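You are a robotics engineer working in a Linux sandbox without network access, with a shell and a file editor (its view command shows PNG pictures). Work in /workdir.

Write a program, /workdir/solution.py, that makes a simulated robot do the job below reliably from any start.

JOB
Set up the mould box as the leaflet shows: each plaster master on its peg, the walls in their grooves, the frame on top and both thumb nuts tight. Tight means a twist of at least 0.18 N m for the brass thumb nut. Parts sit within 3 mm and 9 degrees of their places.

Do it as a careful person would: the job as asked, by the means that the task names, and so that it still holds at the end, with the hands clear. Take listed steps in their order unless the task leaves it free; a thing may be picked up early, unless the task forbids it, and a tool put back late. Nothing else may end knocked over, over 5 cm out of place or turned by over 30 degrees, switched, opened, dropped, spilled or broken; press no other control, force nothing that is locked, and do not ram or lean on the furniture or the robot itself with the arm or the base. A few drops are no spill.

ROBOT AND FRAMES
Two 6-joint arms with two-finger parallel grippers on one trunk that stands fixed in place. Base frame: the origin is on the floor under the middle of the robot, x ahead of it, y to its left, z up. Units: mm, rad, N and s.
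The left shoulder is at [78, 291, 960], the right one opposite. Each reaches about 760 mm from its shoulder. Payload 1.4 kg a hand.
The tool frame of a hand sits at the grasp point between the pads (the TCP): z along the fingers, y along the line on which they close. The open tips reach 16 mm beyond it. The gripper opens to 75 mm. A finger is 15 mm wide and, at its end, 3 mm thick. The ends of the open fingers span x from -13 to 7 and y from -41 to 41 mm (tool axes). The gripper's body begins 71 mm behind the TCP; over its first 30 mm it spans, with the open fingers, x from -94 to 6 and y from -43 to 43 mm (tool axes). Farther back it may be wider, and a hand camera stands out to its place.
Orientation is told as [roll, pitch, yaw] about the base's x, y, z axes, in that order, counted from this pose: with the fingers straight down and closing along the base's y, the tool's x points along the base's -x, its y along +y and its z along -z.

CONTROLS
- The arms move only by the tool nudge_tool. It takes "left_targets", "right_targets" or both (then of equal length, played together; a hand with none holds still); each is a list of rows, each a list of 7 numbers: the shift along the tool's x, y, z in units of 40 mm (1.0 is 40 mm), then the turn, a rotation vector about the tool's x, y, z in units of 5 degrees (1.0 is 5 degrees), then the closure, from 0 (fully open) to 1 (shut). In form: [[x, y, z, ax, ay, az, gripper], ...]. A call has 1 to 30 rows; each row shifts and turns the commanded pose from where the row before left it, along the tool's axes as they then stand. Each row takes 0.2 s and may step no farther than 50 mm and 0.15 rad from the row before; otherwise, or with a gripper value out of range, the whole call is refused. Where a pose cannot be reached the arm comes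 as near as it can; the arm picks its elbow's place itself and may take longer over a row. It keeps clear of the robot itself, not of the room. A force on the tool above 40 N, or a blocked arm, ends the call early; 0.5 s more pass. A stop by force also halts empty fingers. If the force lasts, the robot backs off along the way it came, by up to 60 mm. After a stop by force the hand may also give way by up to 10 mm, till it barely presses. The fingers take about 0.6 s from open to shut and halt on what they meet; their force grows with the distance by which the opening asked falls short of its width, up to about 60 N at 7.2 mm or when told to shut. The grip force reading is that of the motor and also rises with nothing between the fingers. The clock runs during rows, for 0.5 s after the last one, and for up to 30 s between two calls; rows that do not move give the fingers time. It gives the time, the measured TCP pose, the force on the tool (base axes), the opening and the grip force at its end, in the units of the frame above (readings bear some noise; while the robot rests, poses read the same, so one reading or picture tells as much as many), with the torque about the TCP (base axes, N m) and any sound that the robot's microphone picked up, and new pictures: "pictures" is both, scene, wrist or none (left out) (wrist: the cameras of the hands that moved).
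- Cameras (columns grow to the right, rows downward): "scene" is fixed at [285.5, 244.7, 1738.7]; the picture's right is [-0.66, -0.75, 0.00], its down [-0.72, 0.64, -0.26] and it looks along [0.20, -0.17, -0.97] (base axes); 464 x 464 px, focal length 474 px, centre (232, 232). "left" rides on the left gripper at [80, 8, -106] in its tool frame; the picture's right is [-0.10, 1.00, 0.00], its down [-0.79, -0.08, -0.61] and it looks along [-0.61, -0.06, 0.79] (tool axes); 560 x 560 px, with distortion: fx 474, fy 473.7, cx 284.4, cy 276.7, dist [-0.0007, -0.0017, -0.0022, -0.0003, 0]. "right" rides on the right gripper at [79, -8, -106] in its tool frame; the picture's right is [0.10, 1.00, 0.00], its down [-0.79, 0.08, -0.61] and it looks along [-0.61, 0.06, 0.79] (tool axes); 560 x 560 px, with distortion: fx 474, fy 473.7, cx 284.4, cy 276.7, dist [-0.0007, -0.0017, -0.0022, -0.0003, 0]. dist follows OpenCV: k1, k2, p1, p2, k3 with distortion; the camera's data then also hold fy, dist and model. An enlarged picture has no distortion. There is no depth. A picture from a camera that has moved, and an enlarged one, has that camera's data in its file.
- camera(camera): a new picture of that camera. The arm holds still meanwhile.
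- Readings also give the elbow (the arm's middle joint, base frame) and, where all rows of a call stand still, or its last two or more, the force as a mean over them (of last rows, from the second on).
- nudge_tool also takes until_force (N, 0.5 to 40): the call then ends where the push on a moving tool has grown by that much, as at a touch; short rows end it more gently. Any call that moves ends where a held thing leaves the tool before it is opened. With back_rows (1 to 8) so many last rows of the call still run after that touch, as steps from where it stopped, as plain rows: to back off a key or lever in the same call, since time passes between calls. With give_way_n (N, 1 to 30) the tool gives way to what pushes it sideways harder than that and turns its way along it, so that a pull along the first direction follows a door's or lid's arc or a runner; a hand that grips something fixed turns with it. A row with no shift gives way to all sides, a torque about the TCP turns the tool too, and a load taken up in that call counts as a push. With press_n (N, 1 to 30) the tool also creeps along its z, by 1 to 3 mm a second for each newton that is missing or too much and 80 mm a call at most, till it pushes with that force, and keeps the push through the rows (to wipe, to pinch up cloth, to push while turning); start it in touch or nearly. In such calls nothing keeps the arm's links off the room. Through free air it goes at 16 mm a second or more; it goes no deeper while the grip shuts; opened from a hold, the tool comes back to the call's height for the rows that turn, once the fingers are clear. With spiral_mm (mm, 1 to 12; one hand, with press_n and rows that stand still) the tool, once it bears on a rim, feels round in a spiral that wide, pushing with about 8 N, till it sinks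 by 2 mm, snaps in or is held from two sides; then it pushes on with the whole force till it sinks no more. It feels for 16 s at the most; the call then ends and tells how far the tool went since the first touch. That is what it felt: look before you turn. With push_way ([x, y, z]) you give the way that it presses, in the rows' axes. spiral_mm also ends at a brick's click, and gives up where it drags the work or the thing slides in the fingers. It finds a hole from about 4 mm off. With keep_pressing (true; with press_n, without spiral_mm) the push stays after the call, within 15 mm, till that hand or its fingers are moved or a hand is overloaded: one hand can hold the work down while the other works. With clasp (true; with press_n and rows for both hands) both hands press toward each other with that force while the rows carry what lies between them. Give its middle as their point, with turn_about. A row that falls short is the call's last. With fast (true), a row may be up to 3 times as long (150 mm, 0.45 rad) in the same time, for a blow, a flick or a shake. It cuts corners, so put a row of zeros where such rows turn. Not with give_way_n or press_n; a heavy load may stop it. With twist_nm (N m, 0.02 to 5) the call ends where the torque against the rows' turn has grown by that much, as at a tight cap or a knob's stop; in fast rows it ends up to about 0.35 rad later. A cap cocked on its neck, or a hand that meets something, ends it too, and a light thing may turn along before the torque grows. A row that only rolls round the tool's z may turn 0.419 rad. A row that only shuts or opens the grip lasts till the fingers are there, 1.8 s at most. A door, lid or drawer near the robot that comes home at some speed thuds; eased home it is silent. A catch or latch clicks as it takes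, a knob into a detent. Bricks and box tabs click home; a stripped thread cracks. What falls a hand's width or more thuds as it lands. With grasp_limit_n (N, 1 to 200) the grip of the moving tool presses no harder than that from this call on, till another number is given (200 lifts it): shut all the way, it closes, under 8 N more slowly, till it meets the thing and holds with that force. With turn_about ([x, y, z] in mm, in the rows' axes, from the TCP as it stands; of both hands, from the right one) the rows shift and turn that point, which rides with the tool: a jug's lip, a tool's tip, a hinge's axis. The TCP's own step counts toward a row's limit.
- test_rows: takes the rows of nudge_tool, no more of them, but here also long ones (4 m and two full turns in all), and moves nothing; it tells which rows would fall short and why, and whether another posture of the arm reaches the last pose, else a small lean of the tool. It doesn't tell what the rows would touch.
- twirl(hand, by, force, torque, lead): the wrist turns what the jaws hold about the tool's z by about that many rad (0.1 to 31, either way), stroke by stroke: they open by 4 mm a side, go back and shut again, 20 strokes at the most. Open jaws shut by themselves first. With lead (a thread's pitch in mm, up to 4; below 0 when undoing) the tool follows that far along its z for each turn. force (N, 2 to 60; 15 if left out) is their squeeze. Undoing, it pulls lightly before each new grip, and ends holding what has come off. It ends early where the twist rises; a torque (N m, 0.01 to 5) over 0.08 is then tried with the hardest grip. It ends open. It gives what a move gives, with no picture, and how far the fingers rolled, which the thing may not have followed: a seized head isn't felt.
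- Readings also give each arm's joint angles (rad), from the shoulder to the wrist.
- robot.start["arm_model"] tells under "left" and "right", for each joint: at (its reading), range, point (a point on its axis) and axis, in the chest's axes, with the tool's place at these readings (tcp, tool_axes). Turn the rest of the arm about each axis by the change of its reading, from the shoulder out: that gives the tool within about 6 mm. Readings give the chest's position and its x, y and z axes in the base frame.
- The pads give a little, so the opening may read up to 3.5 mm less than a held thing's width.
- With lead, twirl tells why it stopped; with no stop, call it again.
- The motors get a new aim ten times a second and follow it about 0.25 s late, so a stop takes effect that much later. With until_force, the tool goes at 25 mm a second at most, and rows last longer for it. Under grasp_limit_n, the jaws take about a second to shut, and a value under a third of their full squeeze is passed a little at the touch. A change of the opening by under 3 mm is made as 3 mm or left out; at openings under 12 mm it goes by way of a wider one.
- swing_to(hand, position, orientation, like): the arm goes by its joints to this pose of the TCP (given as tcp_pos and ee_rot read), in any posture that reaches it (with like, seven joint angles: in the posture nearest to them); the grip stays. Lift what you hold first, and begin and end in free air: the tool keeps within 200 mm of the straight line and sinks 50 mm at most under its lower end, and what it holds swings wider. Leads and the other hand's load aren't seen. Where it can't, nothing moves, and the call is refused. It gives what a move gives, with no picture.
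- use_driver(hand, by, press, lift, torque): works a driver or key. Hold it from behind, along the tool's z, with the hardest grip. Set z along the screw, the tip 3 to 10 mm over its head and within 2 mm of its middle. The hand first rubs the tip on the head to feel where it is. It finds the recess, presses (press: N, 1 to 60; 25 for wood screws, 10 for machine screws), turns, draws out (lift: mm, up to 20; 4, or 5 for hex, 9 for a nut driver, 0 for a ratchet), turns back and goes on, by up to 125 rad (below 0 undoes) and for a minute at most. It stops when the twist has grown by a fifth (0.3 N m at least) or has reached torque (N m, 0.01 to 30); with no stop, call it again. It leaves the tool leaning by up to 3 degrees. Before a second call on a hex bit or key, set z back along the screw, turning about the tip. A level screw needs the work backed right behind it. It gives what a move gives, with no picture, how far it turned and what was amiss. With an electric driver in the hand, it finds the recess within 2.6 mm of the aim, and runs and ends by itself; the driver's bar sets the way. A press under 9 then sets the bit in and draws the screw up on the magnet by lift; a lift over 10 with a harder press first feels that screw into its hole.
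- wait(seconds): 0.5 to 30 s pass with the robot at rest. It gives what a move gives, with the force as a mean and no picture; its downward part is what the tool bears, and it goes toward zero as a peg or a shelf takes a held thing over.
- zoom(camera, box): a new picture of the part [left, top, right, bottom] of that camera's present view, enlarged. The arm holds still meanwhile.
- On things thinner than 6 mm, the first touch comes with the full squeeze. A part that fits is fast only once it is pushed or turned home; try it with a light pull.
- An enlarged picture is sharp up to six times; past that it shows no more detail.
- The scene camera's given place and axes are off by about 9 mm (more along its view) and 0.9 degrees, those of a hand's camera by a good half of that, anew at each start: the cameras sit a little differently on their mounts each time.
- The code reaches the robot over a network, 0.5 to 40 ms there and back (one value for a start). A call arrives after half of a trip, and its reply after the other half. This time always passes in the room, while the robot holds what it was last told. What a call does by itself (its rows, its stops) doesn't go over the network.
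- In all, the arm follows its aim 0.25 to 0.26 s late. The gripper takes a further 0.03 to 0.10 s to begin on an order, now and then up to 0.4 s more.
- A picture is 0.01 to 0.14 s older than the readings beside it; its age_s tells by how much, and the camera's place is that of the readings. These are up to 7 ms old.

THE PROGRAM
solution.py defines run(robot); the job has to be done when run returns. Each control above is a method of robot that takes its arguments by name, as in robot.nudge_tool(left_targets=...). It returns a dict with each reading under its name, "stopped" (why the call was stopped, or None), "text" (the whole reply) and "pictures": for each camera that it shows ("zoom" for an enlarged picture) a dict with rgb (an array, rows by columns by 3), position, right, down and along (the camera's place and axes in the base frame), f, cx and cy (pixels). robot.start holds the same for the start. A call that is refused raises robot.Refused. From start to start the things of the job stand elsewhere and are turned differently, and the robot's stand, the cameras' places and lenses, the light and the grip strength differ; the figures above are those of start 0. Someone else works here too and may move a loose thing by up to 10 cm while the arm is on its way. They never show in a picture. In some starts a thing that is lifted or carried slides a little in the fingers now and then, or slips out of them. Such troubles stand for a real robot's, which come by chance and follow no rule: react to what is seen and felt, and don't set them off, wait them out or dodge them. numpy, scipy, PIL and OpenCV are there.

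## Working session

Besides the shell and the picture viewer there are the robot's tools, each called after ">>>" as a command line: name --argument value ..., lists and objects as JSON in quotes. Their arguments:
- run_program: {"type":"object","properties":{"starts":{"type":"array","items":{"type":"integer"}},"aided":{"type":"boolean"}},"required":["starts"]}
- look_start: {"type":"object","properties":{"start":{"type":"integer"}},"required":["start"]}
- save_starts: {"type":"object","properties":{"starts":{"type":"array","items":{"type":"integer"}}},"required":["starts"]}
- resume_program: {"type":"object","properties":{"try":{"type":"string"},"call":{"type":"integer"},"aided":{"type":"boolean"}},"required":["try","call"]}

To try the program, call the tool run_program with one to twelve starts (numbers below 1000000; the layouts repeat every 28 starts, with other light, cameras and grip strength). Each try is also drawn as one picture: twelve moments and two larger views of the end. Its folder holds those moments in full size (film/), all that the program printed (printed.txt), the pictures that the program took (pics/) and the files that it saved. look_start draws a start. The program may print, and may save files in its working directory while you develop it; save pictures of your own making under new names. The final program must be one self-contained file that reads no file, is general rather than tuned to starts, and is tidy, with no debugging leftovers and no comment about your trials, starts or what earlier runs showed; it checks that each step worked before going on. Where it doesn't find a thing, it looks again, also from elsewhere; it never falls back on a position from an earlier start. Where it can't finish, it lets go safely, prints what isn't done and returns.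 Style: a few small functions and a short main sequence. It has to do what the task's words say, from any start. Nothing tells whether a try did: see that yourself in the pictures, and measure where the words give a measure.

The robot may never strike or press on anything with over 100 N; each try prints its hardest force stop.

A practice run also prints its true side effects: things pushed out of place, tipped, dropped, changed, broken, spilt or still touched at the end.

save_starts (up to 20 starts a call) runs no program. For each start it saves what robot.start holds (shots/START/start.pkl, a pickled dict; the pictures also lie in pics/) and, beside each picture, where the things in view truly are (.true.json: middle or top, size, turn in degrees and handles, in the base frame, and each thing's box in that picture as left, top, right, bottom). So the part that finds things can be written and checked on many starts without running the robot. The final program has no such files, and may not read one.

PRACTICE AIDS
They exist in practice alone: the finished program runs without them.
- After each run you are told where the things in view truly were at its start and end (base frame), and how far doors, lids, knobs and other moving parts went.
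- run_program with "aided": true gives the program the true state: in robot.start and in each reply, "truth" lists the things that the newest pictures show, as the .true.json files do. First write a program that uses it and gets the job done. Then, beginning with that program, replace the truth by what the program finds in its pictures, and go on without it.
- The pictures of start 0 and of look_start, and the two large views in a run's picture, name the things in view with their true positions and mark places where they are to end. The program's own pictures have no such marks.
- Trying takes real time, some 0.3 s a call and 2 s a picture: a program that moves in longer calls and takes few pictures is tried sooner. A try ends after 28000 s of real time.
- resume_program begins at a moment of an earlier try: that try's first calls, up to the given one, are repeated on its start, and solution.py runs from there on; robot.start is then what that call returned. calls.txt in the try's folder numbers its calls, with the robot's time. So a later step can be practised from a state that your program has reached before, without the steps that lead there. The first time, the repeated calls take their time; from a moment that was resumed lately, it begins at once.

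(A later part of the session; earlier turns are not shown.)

```bash
cd /workdir; cat src/d_hand.py src/e_find.py
```

```text
# ---------------------------------------------------------------- arms

UPPER_ARM, FOREARM, ELBOW_BEND, WRIST = 264.0, 252.26, 0.24, 74.0
TOOL_OFFSET = np.array([44.0, 0.0, 166.3])
LOWEST = np.array([-2.5, -1.45, 0.30, -1.50, 0.3, -2.02])
HIGHEST = np.array([2.9, 2.0, 2.95, 1.50, 2.85, 2.02])
STICTION = np.array([0.008, 0.027, 0.011, 0.013, 0.013, 0.013])
SAG = np.array([0.0, 0.004, 0.0, 0.0, 0.0, 0.0])
LOOSENESS = np.r_[0.003, 0.004, 0.004, 0.008, 0.006, 0.006]
JAW, NEAREST_WRIST = 75.0, 243.0


def forward(q, side):
    """The tool's pose for joint angles q, and its Jacobian; side is 1 for the left arm, -1 for the right."""
    heading, pitch = -side * q[0], q[1] + q[2] + q[3]
    out = np.array([np.cos(heading), np.sin(heading), 0])
    links = [(UPPER_ARM, q[1]), (FOREARM, q[1] + q[2] - ELBOW_BEND), (WRIST, pitch)]
    points = np.cumsum([[60, 300 * side, 960], 20 * out]
                       + [length * (out * np.sin(a) + UP * np.cos(a)) for length, a in links], axis=0)
    last = rot(UP * heading) @ rot([0, pitch - np.pi, 0])
    R = last @ rot([side * (q[4] - np.pi / 2), 0, 0]) @ rot(UP * side * q[5]) @ DOWN
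    p = points[4] + R @ TOOL_OFFSET
    axes = np.array([-side * UP, last[:, 1], last[:, 1], last[:, 1], side * last[:, 0], -side * R[:, 2]])
    return pose(p, R), np.c_[np.cross(axes, p - points[[0, 1, 2, 3, 4, 4]]), axes].T


def inverse(T, side):
    """Joint angles for tool poses, and how far (mm) the arm is from being stretched out."""
    R = T[..., :3, :3]
    x, y, z = np.moveaxis(T[..., :3, 3] - R @ TOOL_OFFSET - [60, 300 * side, 960], -1, 0)
    heading = np.arctan2(y, x)
    R = flat(0, 0, -heading)[..., :3, :3] @ R
    pitch, swing = np.arctan2(R[..., 0, 2], R[..., 2, 2]) % (2 * np.pi), np.arcsin(np.clip(R[..., 1, 2], -1, 1))
    r, z = np.hypot(x, y) - 20 - WRIST * np.sin(pitch), z - WRIST * np.cos(pitch)
    span = np.hypot(r, z)
    elbow = np.arccos(np.clip((span ** 2 - UPPER_ARM ** 2 - FOREARM ** 2) / (2 * UPPER_ARM * FOREARM), -1, 1))
    shoulder = np.arctan2(r, z) - np.arctan2(FOREARM * np.sin(elbow), UPPER_ARM + FOREARM * np.cos(elbow))
    q = [-side * heading, shoulder, elbow + ELBOW_BEND, pitch - shoulder - elbow - ELBOW_BEND,
         np.pi / 2 + side * swing, side * np.arctan2(-R[..., 1, 0], R[..., 1, 1])]
    return np.stack(q, -1), UPPER_ARM + FOREARM - span


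class Arm:
    """One arm: where its tool truly is, and moves that allow for the friction of its joints."""

    def __init__(self, robot, name):
        self.robot, self.name, self.side = robot, name, 1 if name == "left" else -1
        self.closure, self.lead, self.kick = 0.0, 0.8 * STICTION, STICTION.copy()
        self.read(robot.start)
        self.mount = inv(self.told) @ View(robot.start["pictures"][name]).T
        self.error = np.zeros(15)
        self.doubt = np.diag(np.r_[0.012, 0.012, 0.012, 0.04, 0.03, 0.05, 20, 20, 3, [4] * 3, [0.008] * 3] ** 2)
        self.seen_at = self.q
        self.aim = self.told

    def read(self, reply):
        def get(key):
            return np.array(reply[f"{self.name}_{key}"], float)

        self.told = pose(get("tcp_pos"), Rotation.from_euler("xyz", get("ee_rot")).as_matrix() @ DOWN)
        self.width, self.push = float(get("width")), np.r_[get("force"), get("torque")]
        q = np.delete(get("joint angles"), 2)
        T, J = forward(q, self.side)
        trust = np.array([10, 10, 10, 2e3, 2e3, 2e3])
        J = J * trust[:, None]
        self.q = q + np.linalg.solve(J.T @ J + np.eye(6) * 1600 ** 2, J.T @ (gap(T, self.told) * trust))

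    # The error holds six joint offsets, a shift of the arm's foot and a pose error of the tool.

    def true_pose(self, q, error=None):
        e = self.error if error is None else error
        return nudged(pose(e[6:9]) @ forward(q + e[:6], self.side)[0], e[9:])

    def joints(self, T):
        e = self.error
        q, spare = inverse(pose(-e[6:9]) @ T @ inv(nudged(np.eye(4), e[9:])), self.side)
        return q - e[:6], spare

    @property
    def tool(self):
        return self.true_pose(self.q)

    T = tool

    def slack(self, T):
        """How easily the arm takes poses: below zero they are out of reach."""
        q, spare = self.joints(T)
        return np.min([spare - 1, 200 * np.minimum(q - LOWEST, HIGHEST - q).min(-1), 2 * self.off_trunk(T)], axis=0)

    def off_trunk(self, T):
        return T[..., 0, :] @ np.r_[-TOOL_OFFSET, 1] - self.error[6] - NEAREST_WRIST

    def correct(self, J, miss, noise):
        """A Kalman step on the error."""
        gain = self.doubt @ J.T @ np.linalg.inv(J @ self.doubt @ J.T + noise)
        self.error = self.error + gain @ miss
        self.doubt = self.doubt - gain @ J @ self.doubt

    def calibrate(self, views):
        """Finds where the camera truly sits from the open fingers in these views."""
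        mount, score = true_mount(views, self.mount)
        note(self.name, "mount", (inv(self.mount) @ mount)[:3, 3], score)  #dbg
        self.error[9:] = gap(np.eye(4), nudged(np.eye(4), self.error[9:]) @ self.mount @ inv(mount))
        self.mount = mount
        self.correct(np.eye(15)[9:], -self.error[9:], np.diag(np.r_[[1.0] * 3, [0.006] * 3] ** 2))
        for view in views:
            view.hide_hand(mount, JAW)

    def learn(self, camera, information):
        """Corrects the error by a true pose of the camera."""
        moved = np.minimum(abs(self.q - self.seen_at) / 0.03 + 0.3, 1) + abs(self.q - self.seen_at)
        self.doubt[:6, :6] += np.diag((LOOSENESS * moved) ** 2)
        self.seen_at = self.q
        for_now = self.tool @ self.mount
        J = np.array([gap(for_now, self.true_pose(self.q, self.error + 1e-4 * e) @ self.mount) * 1e4
                      for e in np.eye(15)]).T
        self.correct(J, gap(for_now, camera), 0.2 * np.linalg.inv(information + 1e-6 * np.eye(6)))

    def look(self):
        """A picture from the hand's camera, placed by the mat's grid."""
        return self.place_view(View(self.robot.camera(camera=self.name)["pictures"][self.name]))

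    def place_view(self, view):
        view.T = self.tool @ self.mount
        found = mat_pose(view)
        before = view.T  #dbg
        if found:
            self.learn(*found)
        view.T = self.tool @ self.mount
        view.hide_hand(self.mount, self.width)
        keep_view(self, view, before, found)  #dbg
        return view

    def zoom(self, view, box):
        """An enlarged part of a view that was just taken."""
        close = View(self.robot.zoom(camera=self.name, box=[int(b) for b in box])["pictures"]["zoom"])
        close.T = view.T
        keep_view(self, close, view.T, None)  #dbg
        return close

    def swing(self, q):
        """Goes to joint angles q by an absolute command, so that the aim is known afterwards."""
        self.aim = forward(q, self.side)[0]
        angles = Rotation.from_matrix(self.aim[:3, :3] @ DOWN).as_euler("xyz")
        self.read(self.robot.swing_to(hand=self.name, position=self.aim[:3, 3].tolist(), orientation=angles.tolist()))

    def rows(self, aims):
        rows = []
        for q in aims:
            T = forward(q - SAG, self.side)[0]
            whole = gap(self.aim, T)
            parts = int(max(norm(whole[:3]) / 49, norm(whole[3:]) / 0.148)) + 1
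            for _ in range(parts):
                R = self.aim[:3, :3]
                step = np.r_[R.T @ whole[:3], R.T @ whole[3:]] / parts
                rows.append([*(step[:3] / 40).tolist(), *(np.degrees(step[3:]) / 5).tolist(), self.closure])
                self.aim = nudged(self.aim, step)
        return rows

    def play(self, aims, **options):
        """Commands these joint angles one after the other."""
        rows = self.rows(aims)
        for k in range(0, len(rows), 30):
            reply = self.robot.nudge_tool(**{f"{self.name}_targets": rows[k:k + 30]}, **options)
            self.read(reply)
            if reply["stopped"] or "out of reach" in reply["text"]:
                note("STOP")  #dbg
                self.swing(self.q - SAG)
                return False
        return True

    def follow(self, path, free=True):
        """Follows joint angles with each joint led by its friction, which a move in free air helps to tell."""
        path = np.array([self.q, *path])
        way = np.clip(np.diff(path, axis=0) / 0.003, -1, 1)
        led, last = path[1:] + way * self.lead, path[-1] - path[-2]
        done = self.play([*led[:-1], *(led[-1] - s * last for s in (0.4, 0.1, 0)), path[-1]])
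        if done and free:
            over = (self.q - path[-1]) * way[-1] * (abs(last) > 0.006)
            self.lead = np.clip(self.lead - 0.3 * over, 0.3 * STICTION, 1.8 * STICTION)
            _MOVES.append((self.name, path[-1], last, self.q - path[-1], self.lead))  #dbg
        return done

    def towards(self, T):
        """The joint angles that come nearest to a pose."""
        return np.clip(self.joints(pose((max(-self.off_trunk(T), 0), 0, 0)) @ T)[0], LOWEST, HIGHEST)

    def line(self, T, start=None, step=25.0):
        """Joint angles along the straight way to a pose."""
        start = self.tool if start is None else start
        whole = gap(start, T)
        count = int(max(norm(whole[:3]) / step, norm(whole[3:]) / 0.1)) + 1
        return [self.towards(pose(start[:3, 3] + s * whole[:3], rot(s * whole[3:]) @ start[:3, :3]))
                for s in np.arange(1, count + 1) / count]

    def arc(self, T, start, fine=1):
        """Joint angles along a sweep to a pose, with the height changing evenly."""
        first, last = self.towards(start), self.towards(T)
        count = int(fine * max(norm(gap(start, T)[:3]) / 38, abs(last - first).max() / 0.125)) + 1
        path = []
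        for s in np.r_[np.arange(1, count) / count, 1 - 0.25 / count, 1]:
            between = self.true_pose(first + s * (last - first))
            between[2, 3] = start[2, 3] + s * (T[2, 3] - start[2, 3])
            path.append(self.towards(between))
        return path

    def go(self, T, step=20.0, free=True):
        done = self.follow(self.line(T, step=step), free)
        note(" go", gap(self.tool, T)[:3], ((self.q - self.joints(T)[0]) * 1e3).astype(int))  #dbg
        return done

    def settle(self, T, point=(0, 0, 0), within=(0.4, 1.5, 0.015), tries=5):
        """Pulses the joints till a point of the tool is where pose T has it: sideways, in height, in turn."""
        limits = np.array([within[0], within[0], within[1], within[2], within[2], within[2]])
        for _ in range(tries):
            here = self.tool @ pose(point)
            miss = gap(here, T @ pose(point)) / limits
            if max(norm(miss[:2]), abs(miss[2:]).max()) < 1:
                return True
            J = np.array([gap(here, self.true_pose(self.q + 1e-4 * e) @ pose(point)) * 1e4 for e in np.eye(6)]).T
            J /= limits[:, None]
            free = np.ones(6, bool)
            for least in ([0, 0.005, 0, 0, 0, 0], [0.002, 0.005, 0.006, 0, 0, 0], [0.002, 0.005, 0.006, 0.001, 0.001, 0.002], 0):
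                change = np.zeros(6)
                change[free] = np.linalg.solve(J[:, free].T @ J[:, free] + 1e3 * np.eye(free.sum()), J[:, free].T @ miss)
                free &= abs(change) >= least
            goal = self.q + change
            led = goal + np.sign(change) * self.kick
            self.play([led, led, goal])
            self.kick = np.clip(self.kick - 0.3 * np.sign(change) * (self.q - goal), 0.5 * STICTION, 1.8 * STICTION)
            note(" pulse", (miss * limits)[:3], (change * 1e3).astype(int), ((self.q - goal) * 1e3).astype(int))  #dbg
        return False

    def stir(self, T, size):
        """Presses toward a pose while the wrist feels round in a spiral."""
        q = self.towards(T)
        q += np.sign(q - self.towards(raised(T, 10))) * self.lead * [0, 1, 1, 0, 0, 0]
        angle = np.arange(1, 25) * np.pi / 4
        spiral = np.c_[np.zeros((24, 3)), 0.7 * np.cos(angle), np.sin(angle), 0.5 * np.sin(1.5 * angle)]
        self.play([*(q + size * np.minimum(0.4 + angle / 20, 1)[:, None] * spiral), q])

    def grip(self, width, **options):
        self.closure = float(np.clip(1 - width / JAW, 0, 1))
        reply = self.robot.nudge_tool(**{f"{self.name}_targets": [[0] * 6 + [self.closure]]}, **options)
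        self.read(reply)
        if width < 70: note(" grip", width, "->", self.width, reply[f"{self.name}_grasp_force"])  #dbg


# ---------------------------------------------------------------- finding things

CELL = 2.0
MAP_X, MAP_Y = np.arange(120, 900, CELL), np.arange(-460, 640, CELL)
MAP = np.stack(np.meshgrid(MAP_X, MAP_Y, indexing="ij"), -1)
ON_TABLE = (20, 20, 0, 0, 0, 0.3)


def slopes(views, shape, z):
    """A map of which way the shape's colour falls off at height z, as complex numbers."""
    points = np.dstack([MAP, np.full(MAP.shape[:2], z)])
    total, weights = 0, 0.02
    for view in views:
        tone = (view.smooth @ shape.colours[-1 if shape.colours is BLUE else 0]).astype("f4")
        pixels = view.project(points)
        level, tone = (cv2.GaussianBlur(view.sample(i, pixels), (0, 0), 0.7) for i in (view.smooth.mean(2), tone))
        gx, gy = np.gradient(tone)
        weight = view.sample(view.clear, pixels) * np.minimum(400 / norm(points - view.T[:3, 3]), 1.2) ** 4
        total = total - weight * (gx + 1j * gy) / (np.hypot(gx, gy) + 0.06 * level + 2)
        weights = weights + weight
    return total / weights


def matches(field, places, outs, turns):
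    """For each cell, how well an outline fits the slopes at its best turn, and that turn."""
    spectrum = fft.fft2(field.astype("c8"))
    best, turned = np.full(field.shape, -1.0), np.zeros(field.shape)
    for turn in turns:
        spots = places * np.exp(1j * turn) / CELL
        kernel = np.zeros(field.shape, "c8")
        np.add.at(kernel, (np.round(spots.real).astype(int), np.round(spots.imag).astype(int)), outs * np.exp(1j * turn))
        score = fft.ifft2(spectrum * fft.fft2(kernel).conj()).real / len(places)
        turned[score > best] = turn
        best = np.maximum(best, score)
    return best, turned


def peaks(score, count, apart):
    score, found = score.copy(), []
    for _ in range(count):
        found.append(np.unravel_index(score.argmax(), score.shape))
        score[norm(MAP - MAP[found[-1]]) < apart] = -1
    return found


def covered(things, margin):
    """The cells near the things' footprints."""
    mask = np.zeros(MAP.shape[:2], bool)
    for shape, T in things:
        mask |= (abs((MAP - T[:2, 3]) @ T[:2, :2]) < shape.size[:2] + margin).all(2)
    return mask


def find_mat(views):
    """The lowest and the highest x and y at which the mat's lines cross."""
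    lines = np.concatenate([view.lines for view in views])
    cells = MAP[::3, ::3].reshape(-1, 2)
    crossed = np.min([cKDTree(lines[lines[:, 2] == k, :2]).query_ball_point(cells, 16, return_length=True)
                      for k in (0, 1)], axis=0)
    label = cv2.connectedComponents((crossed >= 3).reshape(MAP[::3, ::3].shape[:2]).astype("u1"))[1].ravel()
    mat = cells[label == np.bincount(label)[1:].argmax() + 1]
    return np.percentile(mat, [0.5, 99.5], axis=0)


def find_flat(shape, views, foot, allowed, count=1):
    """Poses of things with a flat top whose foot is at a given height."""
    top = shape.edges[~shape.rim]
    turns = np.arange(0, np.pi, 2.5 / shape.size[:2].max())
    score, turned = matches(slopes(views, shape, foot + top[0, 0, 2]), top[:, 0] @ [1, 1j, 0], top[:, 2] @ [1, 1j, 0], turns)
    fits = [fit(shape, flat(*MAP[p], turned[p], foot), views, ON_TABLE) for p in peaks(score * allowed, count + 2, 25)]
    return sorted(fits, key=lambda f: -f[1])[:count]


def find_leaflet(views):
    """The pose of the leaflet's lower edge; its x points into the leaflet."""
    places = 1j * np.arange(-210, 210, 3.0)
    score, turned = matches(slopes(views, PLATE, TABLE + 3), places, -np.ones(len(places)), np.arange(-0.5, 0.5, 0.012))
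    p = peaks(score * (MAP[..., 0] > 500) * (MAP[..., 0] < 890), 1, 0)[0]
    return flat(*MAP[p], turned[p])


def best_turn(shape, T, views, turns, reach=4.0, solids=()):
    fits = [fit(shape, T @ flat(0, 0, turn, 0), views, ON_TABLE, reach, solids) for turn in turns]
    return max(fits, key=lambda f: f[1])


def nearest_views(views, T, count=3):
    seeing = [v for v in views if v.shows(at(T, CORNERS * [12, 12, 8] + [0, 0, 10])).all()]
    return sorted(seeing, key=lambda v: norm(v.T[:3, 3] - T[:3, 3]))[:count]


def tints(views, T):
    """Which shares of a small thing's face look yellow and blue."""
    points = at(T, np.r_[np.c_[ring(9, 12), np.full(12, 15)], np.c_[ring(13, 12), np.full(12, 8)]])
    red, _, blue = np.concatenate([v.sample(v.smooth, v.project(points)) for v in views] + [np.zeros((1, 3))]).T
    return np.mean(blue < 0.6 * red - 4), np.mean(red < 0.6 * blue - 4)


def find_small(shapes, views, allowed, solids=()):
    """Poses and scores for small things of the given shapes that stand on the table."""
    circle = np.concatenate([ring(r, 40) @ [1, 1j] for r in (9, 11, 13, 15)])
    oval = np.concatenate([np.array(prism(oblong(12 + r, r), 0))[:, (0, 2)] @ [1, 1j, 0] for r in (6, 8, 10)])
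    grey, yellow = (slopes(views, shape, TABLE + 11) for shape in (FLOOR, NUT))
    scores = [matches(field, circle, circle / abs(circle), [0])[0] for field in (grey, yellow)]
    scores.append(matches(grey, *oval.T, np.arange(0, np.pi, 0.2))[0])
    score = cv2.GaussianBlur(np.max(scores, axis=0), (0, 0), 1.5) * allowed
    table = []
    for T in (flat(*MAP[p]) for p in peaks(score, len(shapes) + 3, 26)):
        near = nearest_views(views, T)
        yellow, blue = tints(near, T)
        fits = {s: best_turn(s, T, near, np.arange(0, s.period - 0.01, np.pi / 6), 6, solids) for s in set(shapes)}
        table.append([(fits[s][0], fits[s][1] * (1 - blue) * (1 if (yellow > 0.15) == (s is NUT) else 0.7)) for s in shapes])
    rows, columns = linear_sum_assignment([[-f[1] for f in row] for row in table])
    return [table[rows[k]][columns[k]] for k in np.argsort(columns)]


def front_ahead(T, views):
    """The plate's pose, turned so that its white lettering is at -y."""
    strip = np.stack(np.meshgrid(np.arange(-22, 22), np.arange(-57, -47), [PLATE_TOP]), -1).reshape(-1, 3)
    turns, busy = [T, T @ flat(0, 0, np.pi, 0)], []
    for points in (at(U, strip) for U in turns):
        greys = [v.sample(v.rgb, v.project(points)).mean(-1) for v in views if v.shows(points).all()]
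        busy.append(np.median([g.std() / g.mean() for g in greys] or [0.06]))
    return turns[int(np.argmax(busy))]
```

```bash
cd /workdir; cat src/f_bench.py src/g_plan.py
```

```text
# ---------------------------------------------------------------- the bench

PALM = [CORNERS * [50, 45, 15] + [-44, 0, -86], CORNERS * [55, 60, 70] + [-40, 0, -171],
        np.array([(x, y, z) for x, z in ((0, -100), (60, -90), (97, -92), (112, -111), (85, -140), (0, -140)) for y in (-32, 32)])]
TRUNK = skin(block(10, 200, 760, 1100, 110), 15)
LEAFLET = np.array([(193 * s, y, 265 * s) for s in np.linspace(0, 1, 30) for y in np.linspace(-214, 214, 37)]
                   + [(193 * s, y, z) for s in np.linspace(0, 1, 14) for z in np.arange(0, 265 * s, 15) for y in (-214, 214)])
ROOM = 640.0
SURVEY = [(260, 110, 990, -1.5, 0), (340, 220, 1020, -1.2, 0.2), (340, 330, 990, -1.2, 0.2), (420, 165, 1020, 0, 0.2),
          (520, 165, 990, 0, 0.4), (520, 385, 990, 0, 0.4), (420, 385, 990, 0.8, 0.2), (260, 275, 990, 1.5, 0),
          (280, 385, 990, 0.4, 0)]


class Thing:
    """A thing that rides on its base: another thing, a hand, or None for the table."""

    def __init__(self, name, shape, T, base=None):
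        self.name, self.shape, self.seat = name, shape, None
        self.put(T, base)

    def put(self, T, base=None):
        self.base, self.local = base, inv(base.T) @ T if base else T

    @property
    def T(self):
        return self.base.T @ self.local if self.base else self.local


@functools.lru_cache(maxsize=None)
def hand_planes(width):
    return [(hull_planes(s), s.min(0), s.max(0)) for s in PALM + finger_solids(width)]


def clearance(points, T, width, load=None, enough=25.0):
    """The room between the hand at pose T, with a load given as shape and place in the hand, and all around it."""
    palm = at(T, np.concatenate(PALM))
    room = min(enough, palm[:, 2].min() - TABLE + 2, ROOM - abs(palm[:, 1]).max())
    local = at(inv(T), points)
    for planes, low, high in hand_planes(round(width)):
        near = local[((local > low - room) & (local < high + room)).all(1)]
        room = (near @ planes[:, :3].T + planes[:, 3]).max(1).min(initial=room)
    if load:
        local = at(inv(load[1]), local)
        for middle, half in load[0].boxes:
            room = (abs(local - middle) - half).max(1).min(initial=room)
    return room


class Bench:
    """The arms and what is known of the things on the table."""

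    def __init__(self, robot):
        self.arms = self.left, self.right = Arm(robot, "left"), Arm(robot, "right")
        self.things, self.fixed, self.pulled = [], TRUNK, 0.0
        for arm in self.arms:
            arm.error[6:8] = self.left.error[6:8]
            arm.place_view(View(robot.start["pictures"][arm.name]))
            arm.swing(arm.q)

    def other(self, arm):
        return self.right if arm is self.left else self.left

    def all_of(self, *shapes):
        return [t for t in self.things if t.shape in shapes]

    def loose(self):
        return [t for t in self.things if t.seat is None]

    def open_seats(self):
        return [(shape, seat) for shape, seat in SEATS if not any(t.seat is seat for t in self.things)]

    def load(self, arm):
        return next((t for t in self.things if t.base is arm), None)

    def points(self, *without):
        """Points on all that a hand must keep clear of."""
        return np.concatenate([self.fixed] + [at(t.T, t.shape.skin) for t in self.things if t not in without])

    def solids(self, *without):
        """What may hide edges or stand too close to them."""
        return [box_planes(t.T, box + [[0, 0, 0], [1, 1, 0]]) for t in self.things if t not in without for box in t.shape.boxes]

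    def fit(self, thing, T, views, spread, reach):
        """Fits a thing, with the walls and the frame that ride on it, from a guess at its pose."""
        about = thing.base.T @ pose(PAD) if thing.base in self.arms else None
        was = thing.local
        thing.put(T, thing.base)
        riders = [(t.shape, t.local, self.solids(t)) for t in self.things if t.base is thing and t.shape not in SMALL_SHAPES]
        found = fit(thing.shape, T, views, spread, reach, self.solids(thing), about, riders)
        thing.local = was
        return found

    def park(self, arm):
        home = downward((240, 380 * arm.side, 960), 0)
        if norm(gap(arm.tool, home)[:3]) > 30:
            self.carry(arm, home)

    def carry(self, arm, T):
        """Takes the hand to pose T over everything, no higher than it must."""
        load = self.load(arm)
        points, start = self.points(load), arm.tool
        load = load and (load.shape, load.local)
        for height in np.arange(min(start[2, 3], T[2, 3]), 1000, 12):
            ends = [raised(U, max(height - U[2, 3], 0)) for U in (start, T)]
            poses = [arm.true_pose(q) for q in arm.arc(ends[1], ends[0], fine=3)]
            rooms = [clearance(points, U, arm.width, load) for U in [ends[0], *poses]]
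            if min(rooms) >= (min(14, rooms[0] - 2, rooms[-1] - 2) if min(rooms[0], rooms[-1]) > 8 else 14):
                break
        path = (arm.line(ends[0]) if height > start[2, 3] else []) + arm.arc(ends[1], ends[0])
        arm.follow(path + (arm.line(T, ends[1]) if height > T[2, 3] else []))
        note(arm.name, "carry", T[:3, 3].round(), "h", height, "room", min(rooms), "miss", gap(arm.tool, T)[:3])  #dbg

    def look_round(self, arm):
        """Pictures of this arm's half of the table."""
        self.park(self.other(arm))
        arm.grip(JAW)
        views = []
        for x, y, z, yaw, lean in SURVEY:
            self.carry(arm, downward((x, y * arm.side, z), yaw * arm.side, lean))
            views.append(arm.look())
        arm.calibrate(views)
        return views

    def free_cells(self, *without):
        """Where on the map a thing may stand that hasn't been found."""
        cells = ((MAP > self.mat[0] - 8) & (MAP < self.mat[1] + [100, 8])).all(2)
        cells &= (abs((MAP - self.leaflet[:2, 3]) @ self.leaflet[:2, :2] - [200, 0]) > [205, 225]).any(2)
        return cells & ~covered([(t.shape, t.T) for t in self.things if t not in without], 6)

    def survey(self):
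        """Finds everything."""
        views = self.look_round(self.left) + self.look_round(self.right)
        self.things, self.mat, self.leaflet = [], find_mat(views), find_leaflet(views)
        self.fixed = np.r_[TRUNK, at(self.leaflet, LEAFLET)]
        self.plate = self.add("plate", PLATE, front_ahead(find_flat(PLATE, views, TABLE, self.free_cells())[0][0], views))
        frame = find_flat(FRAME, views, TABLE + REST_TOP, self.free_cells())[0][0]
        self.add("rest", REST, raised(frame, -REST_TOP))
        self.frame = self.add("frame", FRAME, frame)
        walls = [self.add(name, shape, T) for name, shape in (("long wall", LONG_WALL), ("short wall", SHORT_WALL))
                 for T, _ in find_flat(shape, views, TABLE + SLOT_FLOOR, self.free_cells(), 2)]
        places = np.array([wall.T[:2, 3] for wall in walls])
        x, y = places[:2].sum(0) - places[2:].sum(0)
        self.holder = self.add("holder", HOLDER, flat(*places.mean(0), np.arctan2(-x, y)))
        for wall in walls:
            wall.put(wall.T @ flat(0, 0, np.pi * (wall.T[:3, 1] @ (x, y, 0) < 0), 0), self.holder)
        found = find_small([shape for _, shape in SMALL], views, self.free_cells(), self.solids())
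        for (name, shape), (T, score) in zip(SMALL, found):
            self.add(name, shape, T)
            note(name, T[:2, 3], np.degrees(yaw_of(T)), score)  #dbg

    def add(self, name, shape, T):
        self.things.append(Thing(name, shape, T))
        return self.things[-1]


# ---------------------------------------------------------------- grips and plans

Grip = collections.namedtuple("Grip", "T held width extra cost")
Plan = collections.namedtuple("Plan", "cost thing arm grip start goal")
TIPS = np.array([(6, 0, 16), (-5, 0, 16), (-11, 0, 10), (-19, 0, 0)])
PAD = np.array([-1, 0, 10])
RELEASE, HOPELESS = 6.0, 20.0
SEATS = [(WALL_BLOCK, flat(-26, 17, 0, PLATE_TOP)), (DOUBLE_STEP, flat(28, 15, 0, PLATE_TOP)),
         (COLUMN, flat(24, -19, 0, PLATE_TOP)), (FLOOR, flat(-28, -16, 0, PLATE_TOP)),
         (LONG_WALL, flat(0, 39, 0, GROOVE_FLOOR)), (LONG_WALL, flat(0, -39, np.pi, GROOVE_FLOOR)),
         (SHORT_WALL, flat(-59, 0, np.pi / 2, GROOVE_FLOOR)), (SHORT_WALL, flat(59, 0, np.pi / 2, GROOVE_FLOOR)),
         (FRAME, flat(0, 0, 0, WALL_TOP)), (NUT, flat(-STUD_X, 0, 0, FRAME_TOP)), (NUT, flat(STUD_X, 0, 0, FRAME_TOP))]


def grip(point, yaw, width, lean=0.0, cost=0.0, extra=20.0, skew=0.0, short=0.0):
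    """A tool pose on a thing: the pads' middle is over the point and their lowest corner is at its height.

    To reach farther the pads may stop short of the point, or come askew and turn the thing as they shut.
    """
    R = downward((0, 0, 0), 0, lean)[:3, :3]
    held = flat(*point[:2], yaw, point[2]) @ pose((-short - R[0] @ PAD, 0, -(TIPS @ R[2]).min()), R)
    return Grip(flat(0, 0, skew, 0) @ held, held, width, extra, cost + 2 * abs(lean) + 6 * abs(skew) + short / 3)


def small_grips(sides, low, high, fetching):
    grips = [grip((0, 0, low), yaw, width, lean, cost) for yaw, width, cost in sides
             for lean in ([0, -0.25, 0.25, 0.45, 0.62, 0.72] if fetching else [0])]
    return grips + [grip((0, 0, high), yaw, width, lean, cost + 1, 30, skew, short) for yaw, width, cost in sides * fetching
                    for lean in (0.62, 0.72, 0.8, 0.87, 0.91, 0.95) for skew in (0, -0.25, 0.25) for short in (0, 2)]


def all_grips(fetching):
    """For each shape, its grips apart from those that its symmetry gives."""
    quarter, both = np.pi / 2, (0, np.pi)
    return {WALL_BLOCK: small_grips([(0, 13, 0), (quarter, 38, 0.5)], 4, 9, fetching),
            DOUBLE_STEP: small_grips([(k * quarter, 25, 0.3 * (1 - k % 2)) for k in range(4)], 3, 4, fetching),
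            COLUMN: small_grips([(0, 21, 0)], 6, 14, fetching),
            FLOOR: small_grips([(0, 25, 0)], 3, 4, fetching),
            NUT: small_grips([(0, 26, 0)], 5, 7, fetching),
            LONG_WALL: [grip((5, 0, 20), np.pi, 6), grip((-5, 0, 20), 0, 6)],
            SHORT_WALL: [grip((0, 0, 28), 0, 6)],
            FRAME: [grip((0, 39.5, z), yaw, 13, 0, 2 * (z > 0)) for yaw in both for z in (-5, 1)]
            + [grip((72.5, 0, -4), quarter + yaw, 39, lean, 4) for yaw in both for lean in (0.3, 0.45, 0.6)],
            PLATE: [grip((x, 52.25 * s, 9.5), yaw, 19.5, 0, abs(x) / 50, 4.5) for x in (-45, 0, 45) for s in (1, -1) for yaw in both]
            + [grip((80.25 * s, 0, 9.5), quarter + yaw, 35.5, 0, 1, 4.5) for s in (1, -1) for yaw in both]}


SEATING_GRIPS, FETCHING_GRIPS = all_grips(False), all_grips(True)


def turns(shape):
    """The turns that leave a shape as it is."""
    return flat(0, 0, np.arange(0, 2 * np.pi - 0.01, shape.period), 0)


def reach_cost(arm, T):
    """What it costs to come down to tool poses: more near the end of the reach, and hopeless beyond it."""
    slack = np.minimum(arm.slack(T), arm.slack(raised(T, 50)) + 6)
    return np.where(slack > 0, 4 * np.exp(-abs(slack) / 12), HOPELESS - slack / 3)


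def least_reach_cost(arm, shape, T, g):
    return np.min([reach_cost(arm, T @ turn @ g.T) for turn in turns(shape)], axis=0)


def room_above(points, T, width):
    return min(clearance(points, raised(T, dz), width, enough=12) for dz in (0, 25, 60))


def effort(arm, T, width, points):
    """The cost of coming down to a tool pose among other things."""
    cost = float(reach_cost(arm, T))
    if cost >= HOPELESS:
        return cost
    room = room_above(points, T, width) if at(T, TIPS)[:, 2].min() > TABLE else 0
    return cost + (8 * np.exp(-room / 3) if room > 1.5 else HOPELESS)


def easiest(arm, shape, T, held, width, points):
    """The cost and the pose of the like-looking turn of pose T that is easiest for a grip."""
    return min(((effort(arm, T @ turn @ held, width, points), T @ turn) for turn in turns(shape)), key=lambda o: o[0])


def ways(bench, thing, T, grips, extra=12.0, without=()):
    """For each arm and grip, the cost of holding a thing at pose T, and the turn of T to take."""
    points = bench.points(thing, *without)
    for arm, g in itertools.product(bench.arms, grips[thing.shape]):
        cost, U = easiest(arm, thing.shape, T, g.T, g.width + min(g.extra, extra), points)
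        yield Plan(cost + g.cost, thing, arm, g, U, U)


def cheapest(plans):
    return min(plans, key=lambda plan: plan.cost, default=Plan(np.inf, *[None] * 5))


def direct_plan(bench, thing, goal):
    """The cheapest way to take a thing to a goal in one grip."""
    pairs = zip(ways(bench, thing, thing.T, SEATING_GRIPS), ways(bench, thing, goal, SEATING_GRIPS, RELEASE))
    return cheapest(pick._replace(cost=pick.cost + place.cost, goal=place.goal) for pick, place in pairs)


def relay_plan(bench, thing, goal, keep_clear=(), picks=None):
    """The cheapest way to take a thing to a free spot from which it can go to the goal in one grip."""
    radius, points = norm(thing.shape.size[:2]), bench.points(thing)
    taken = [(t.shape, t.T) for t in bench.things if t is not thing] + [(HOLDER, handy_holder(bench)), *keep_clear]
    free = ~covered(taken, radius + 18)
    free &= (MAP[..., 0] > bench.mat[0, 0] + radius + 5) & (MAP[..., 0] < 540) & (abs(MAP[..., 1]) < 400)
    x, y = MAP[::8, ::8][free[::8, ::8]].T
    spots = flat(x[:, None], y[:, None], np.arange(0, 2 * np.pi, np.pi / 9)).reshape(-1, 4, 4)
    crowded = cKDTree(points[:, :2]).query(spots[:, :2, 3])[0] - radius
    onward = np.min([way.cost + least_reach_cost(way.arm, thing.shape, spots, way.grip)
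                     for way in ways(bench, thing, goal, SEATING_GRIPS, RELEASE)], axis=0)
    onward += norm(spots[:, :2, 3] - thing.T[:2, 3]) / 200 + 12 * np.exp(-crowded / 12)
    plans = []
    for pick in picks or sorted(ways(bench, thing, thing.T, FETCHING_GRIPS), key=lambda way: way.cost)[:6]:
        tools = spots @ pick.grip.held
        costs = onward + reach_cost(pick.arm, tools) + abs(wrap(yaw_of(spots) - yaw_of(pick.start))) / 3
        for k in np.argsort(costs)[:400:10]:
            put = effort(pick.arm, tools[k], pick.grip.width + RELEASE, points)
            if max(put, pick.cost) < HOPELESS:
                plans.append(pick._replace(cost=pick.cost + costs[k] + put, goal=spots[k]))
    return cheapest(plans)


def slides(start, goals, count=9):
    """Level poses along the way from a start to each goal."""
    share = np.linspace(0, 1, count)
    x, y, z = np.moveaxis(start[:3, 3] + share[:, None] * (goals[..., None, :3, 3] - start[:3, 3]), -1, 0)
    return flat(x, y, yaw_of(start) + share * wrap(yaw_of(goals) - yaw_of(start))[..., None], z)


def room_beside(shape, poses, points):
    """How far points lie outside a shape's footprint, for each pose and point."""
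    local = (points[:, :2] - poses[..., None, :2, 3]) @ poses[..., :2, :2]
    return (abs(local) - shape.size[:2]).max(-1)


def drag_plan(bench, body, handle, goals, costs):
    """The best way to slide a body by a handle to one of the goals, and the small things that are in its way."""
    small = [t for t in bench.loose() if t.shape in SMALL_SHAPES]
    riders = [t for t in bench.things if body in (t, t.base)]
    big = bench.points(*small, *riders)
    big = np.unique(big[big[:, 2] < TABLE + 25, :2] // 12, axis=0) * 12 + 6
    paths = slides(body.T, goals)
    room = np.array([room_beside(body.shape, path, big).min(-1, initial=99) for path in paths])
    costs = costs + 500 * (room.min(1) < np.minimum(room[:, 0] - 2, 14)) + 4 * np.exp(-room[:, -1] / 12)
    swept = room_beside(body.shape, paths, np.array([t.T[:3, 3] for t in small]).reshape(-1, 3)).min(1) < 34
    plans, points = [], bench.points(*small, *riders)
    for way in ways(bench, handle, handle.T, SEATING_GRIPS, without=small):
        tools = paths @ inv(body.T) @ way.start @ way.grip.T
        reach = reach_cost(way.arm, tools).max(1)
        total = way.cost + costs + reach + 1.5 * swept.sum(1) + 1e3 * (np.maximum(reach, way.cost) >= HOPELESS)
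        k = total.argmin()
        if total[k] < 1e3 and room[k].min() > min(room[k, 0] - 2, 8) and min(room_above(points, T, way.grip.width + RELEASE) for T in tools[k, 1:]) > 6:
            plans.append((way._replace(cost=total[k], goal=goals[k]), list(itertools.compress(small, swept[k]))))
    return min(plans, key=lambda plan: plan[0].cost, default=(cheapest([]), []))


def holder_too_far(bench):
    """By how much the holder stands farther off than is handy."""
    return max(min(norm(bench.holder.T[:2, 3] - (50, 300 * arm.side)) for arm in bench.arms) - 395, 0)


def handy_holder(bench):
    return bench.holder.T @ flat(0, -holder_too_far(bench), 0, 0)


def seating_cost(bench, plates):
    """For poses of the plate, what it costs to bring the parts that are not yet on it to their seats."""
    total = 0
    for shape, seat in bench.open_seats():
        thing = next(t for t in bench.loose() if t.shape is shape)
        start = handy_holder(bench) @ thing.local if thing.base is bench.holder else thing.T
        relay = 3 if shape in SMALL_SHAPES else np.inf
        total += np.min([min(least_reach_cost(arm, shape, start, g), relay) + least_reach_cost(arm, shape, plates @ seat, g) + g.cost
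                         for arm in bench.arms for g in SEATING_GRIPS[shape]], axis=0)
    return total


def station_plan(bench):
    """How to slide the plate to where the hands reach all its seats well."""
    T = bench.plate.T
    x, y, turn = (a.ravel() for a in np.meshgrid(np.arange(320, 520, 20), np.arange(-20, 180, 20), np.arange(-6, 7) * 0.22))
    goals = flat(x, y, yaw_of(T) + turn)[x > bench.mat[0, 0] + 80]
    moved = norm(goals[:, :2, 3] - T[:2, 3]) / 150 + abs(wrap(yaw_of(goals) - yaw_of(T)))
    return drag_plan(bench, bench.plate, bench.plate, goals, seating_cost(bench, goals) + moved)


def holder_plan(bench, distance):
    """How to slide the holder along its length by about a distance, by the nearest short wall in it."""
    holder, shifts = bench.holder, distance * np.linspace(0.5, 1, 11)
    handle = min((t for t in bench.all_of(SHORT_WALL) if t.base is holder), key=lambda t: t.local[1, 3])
    return drag_plan(bench, holder, handle, holder.T @ flat(0, shifts, 0, 0), abs(shifts - distance) / 2)
```

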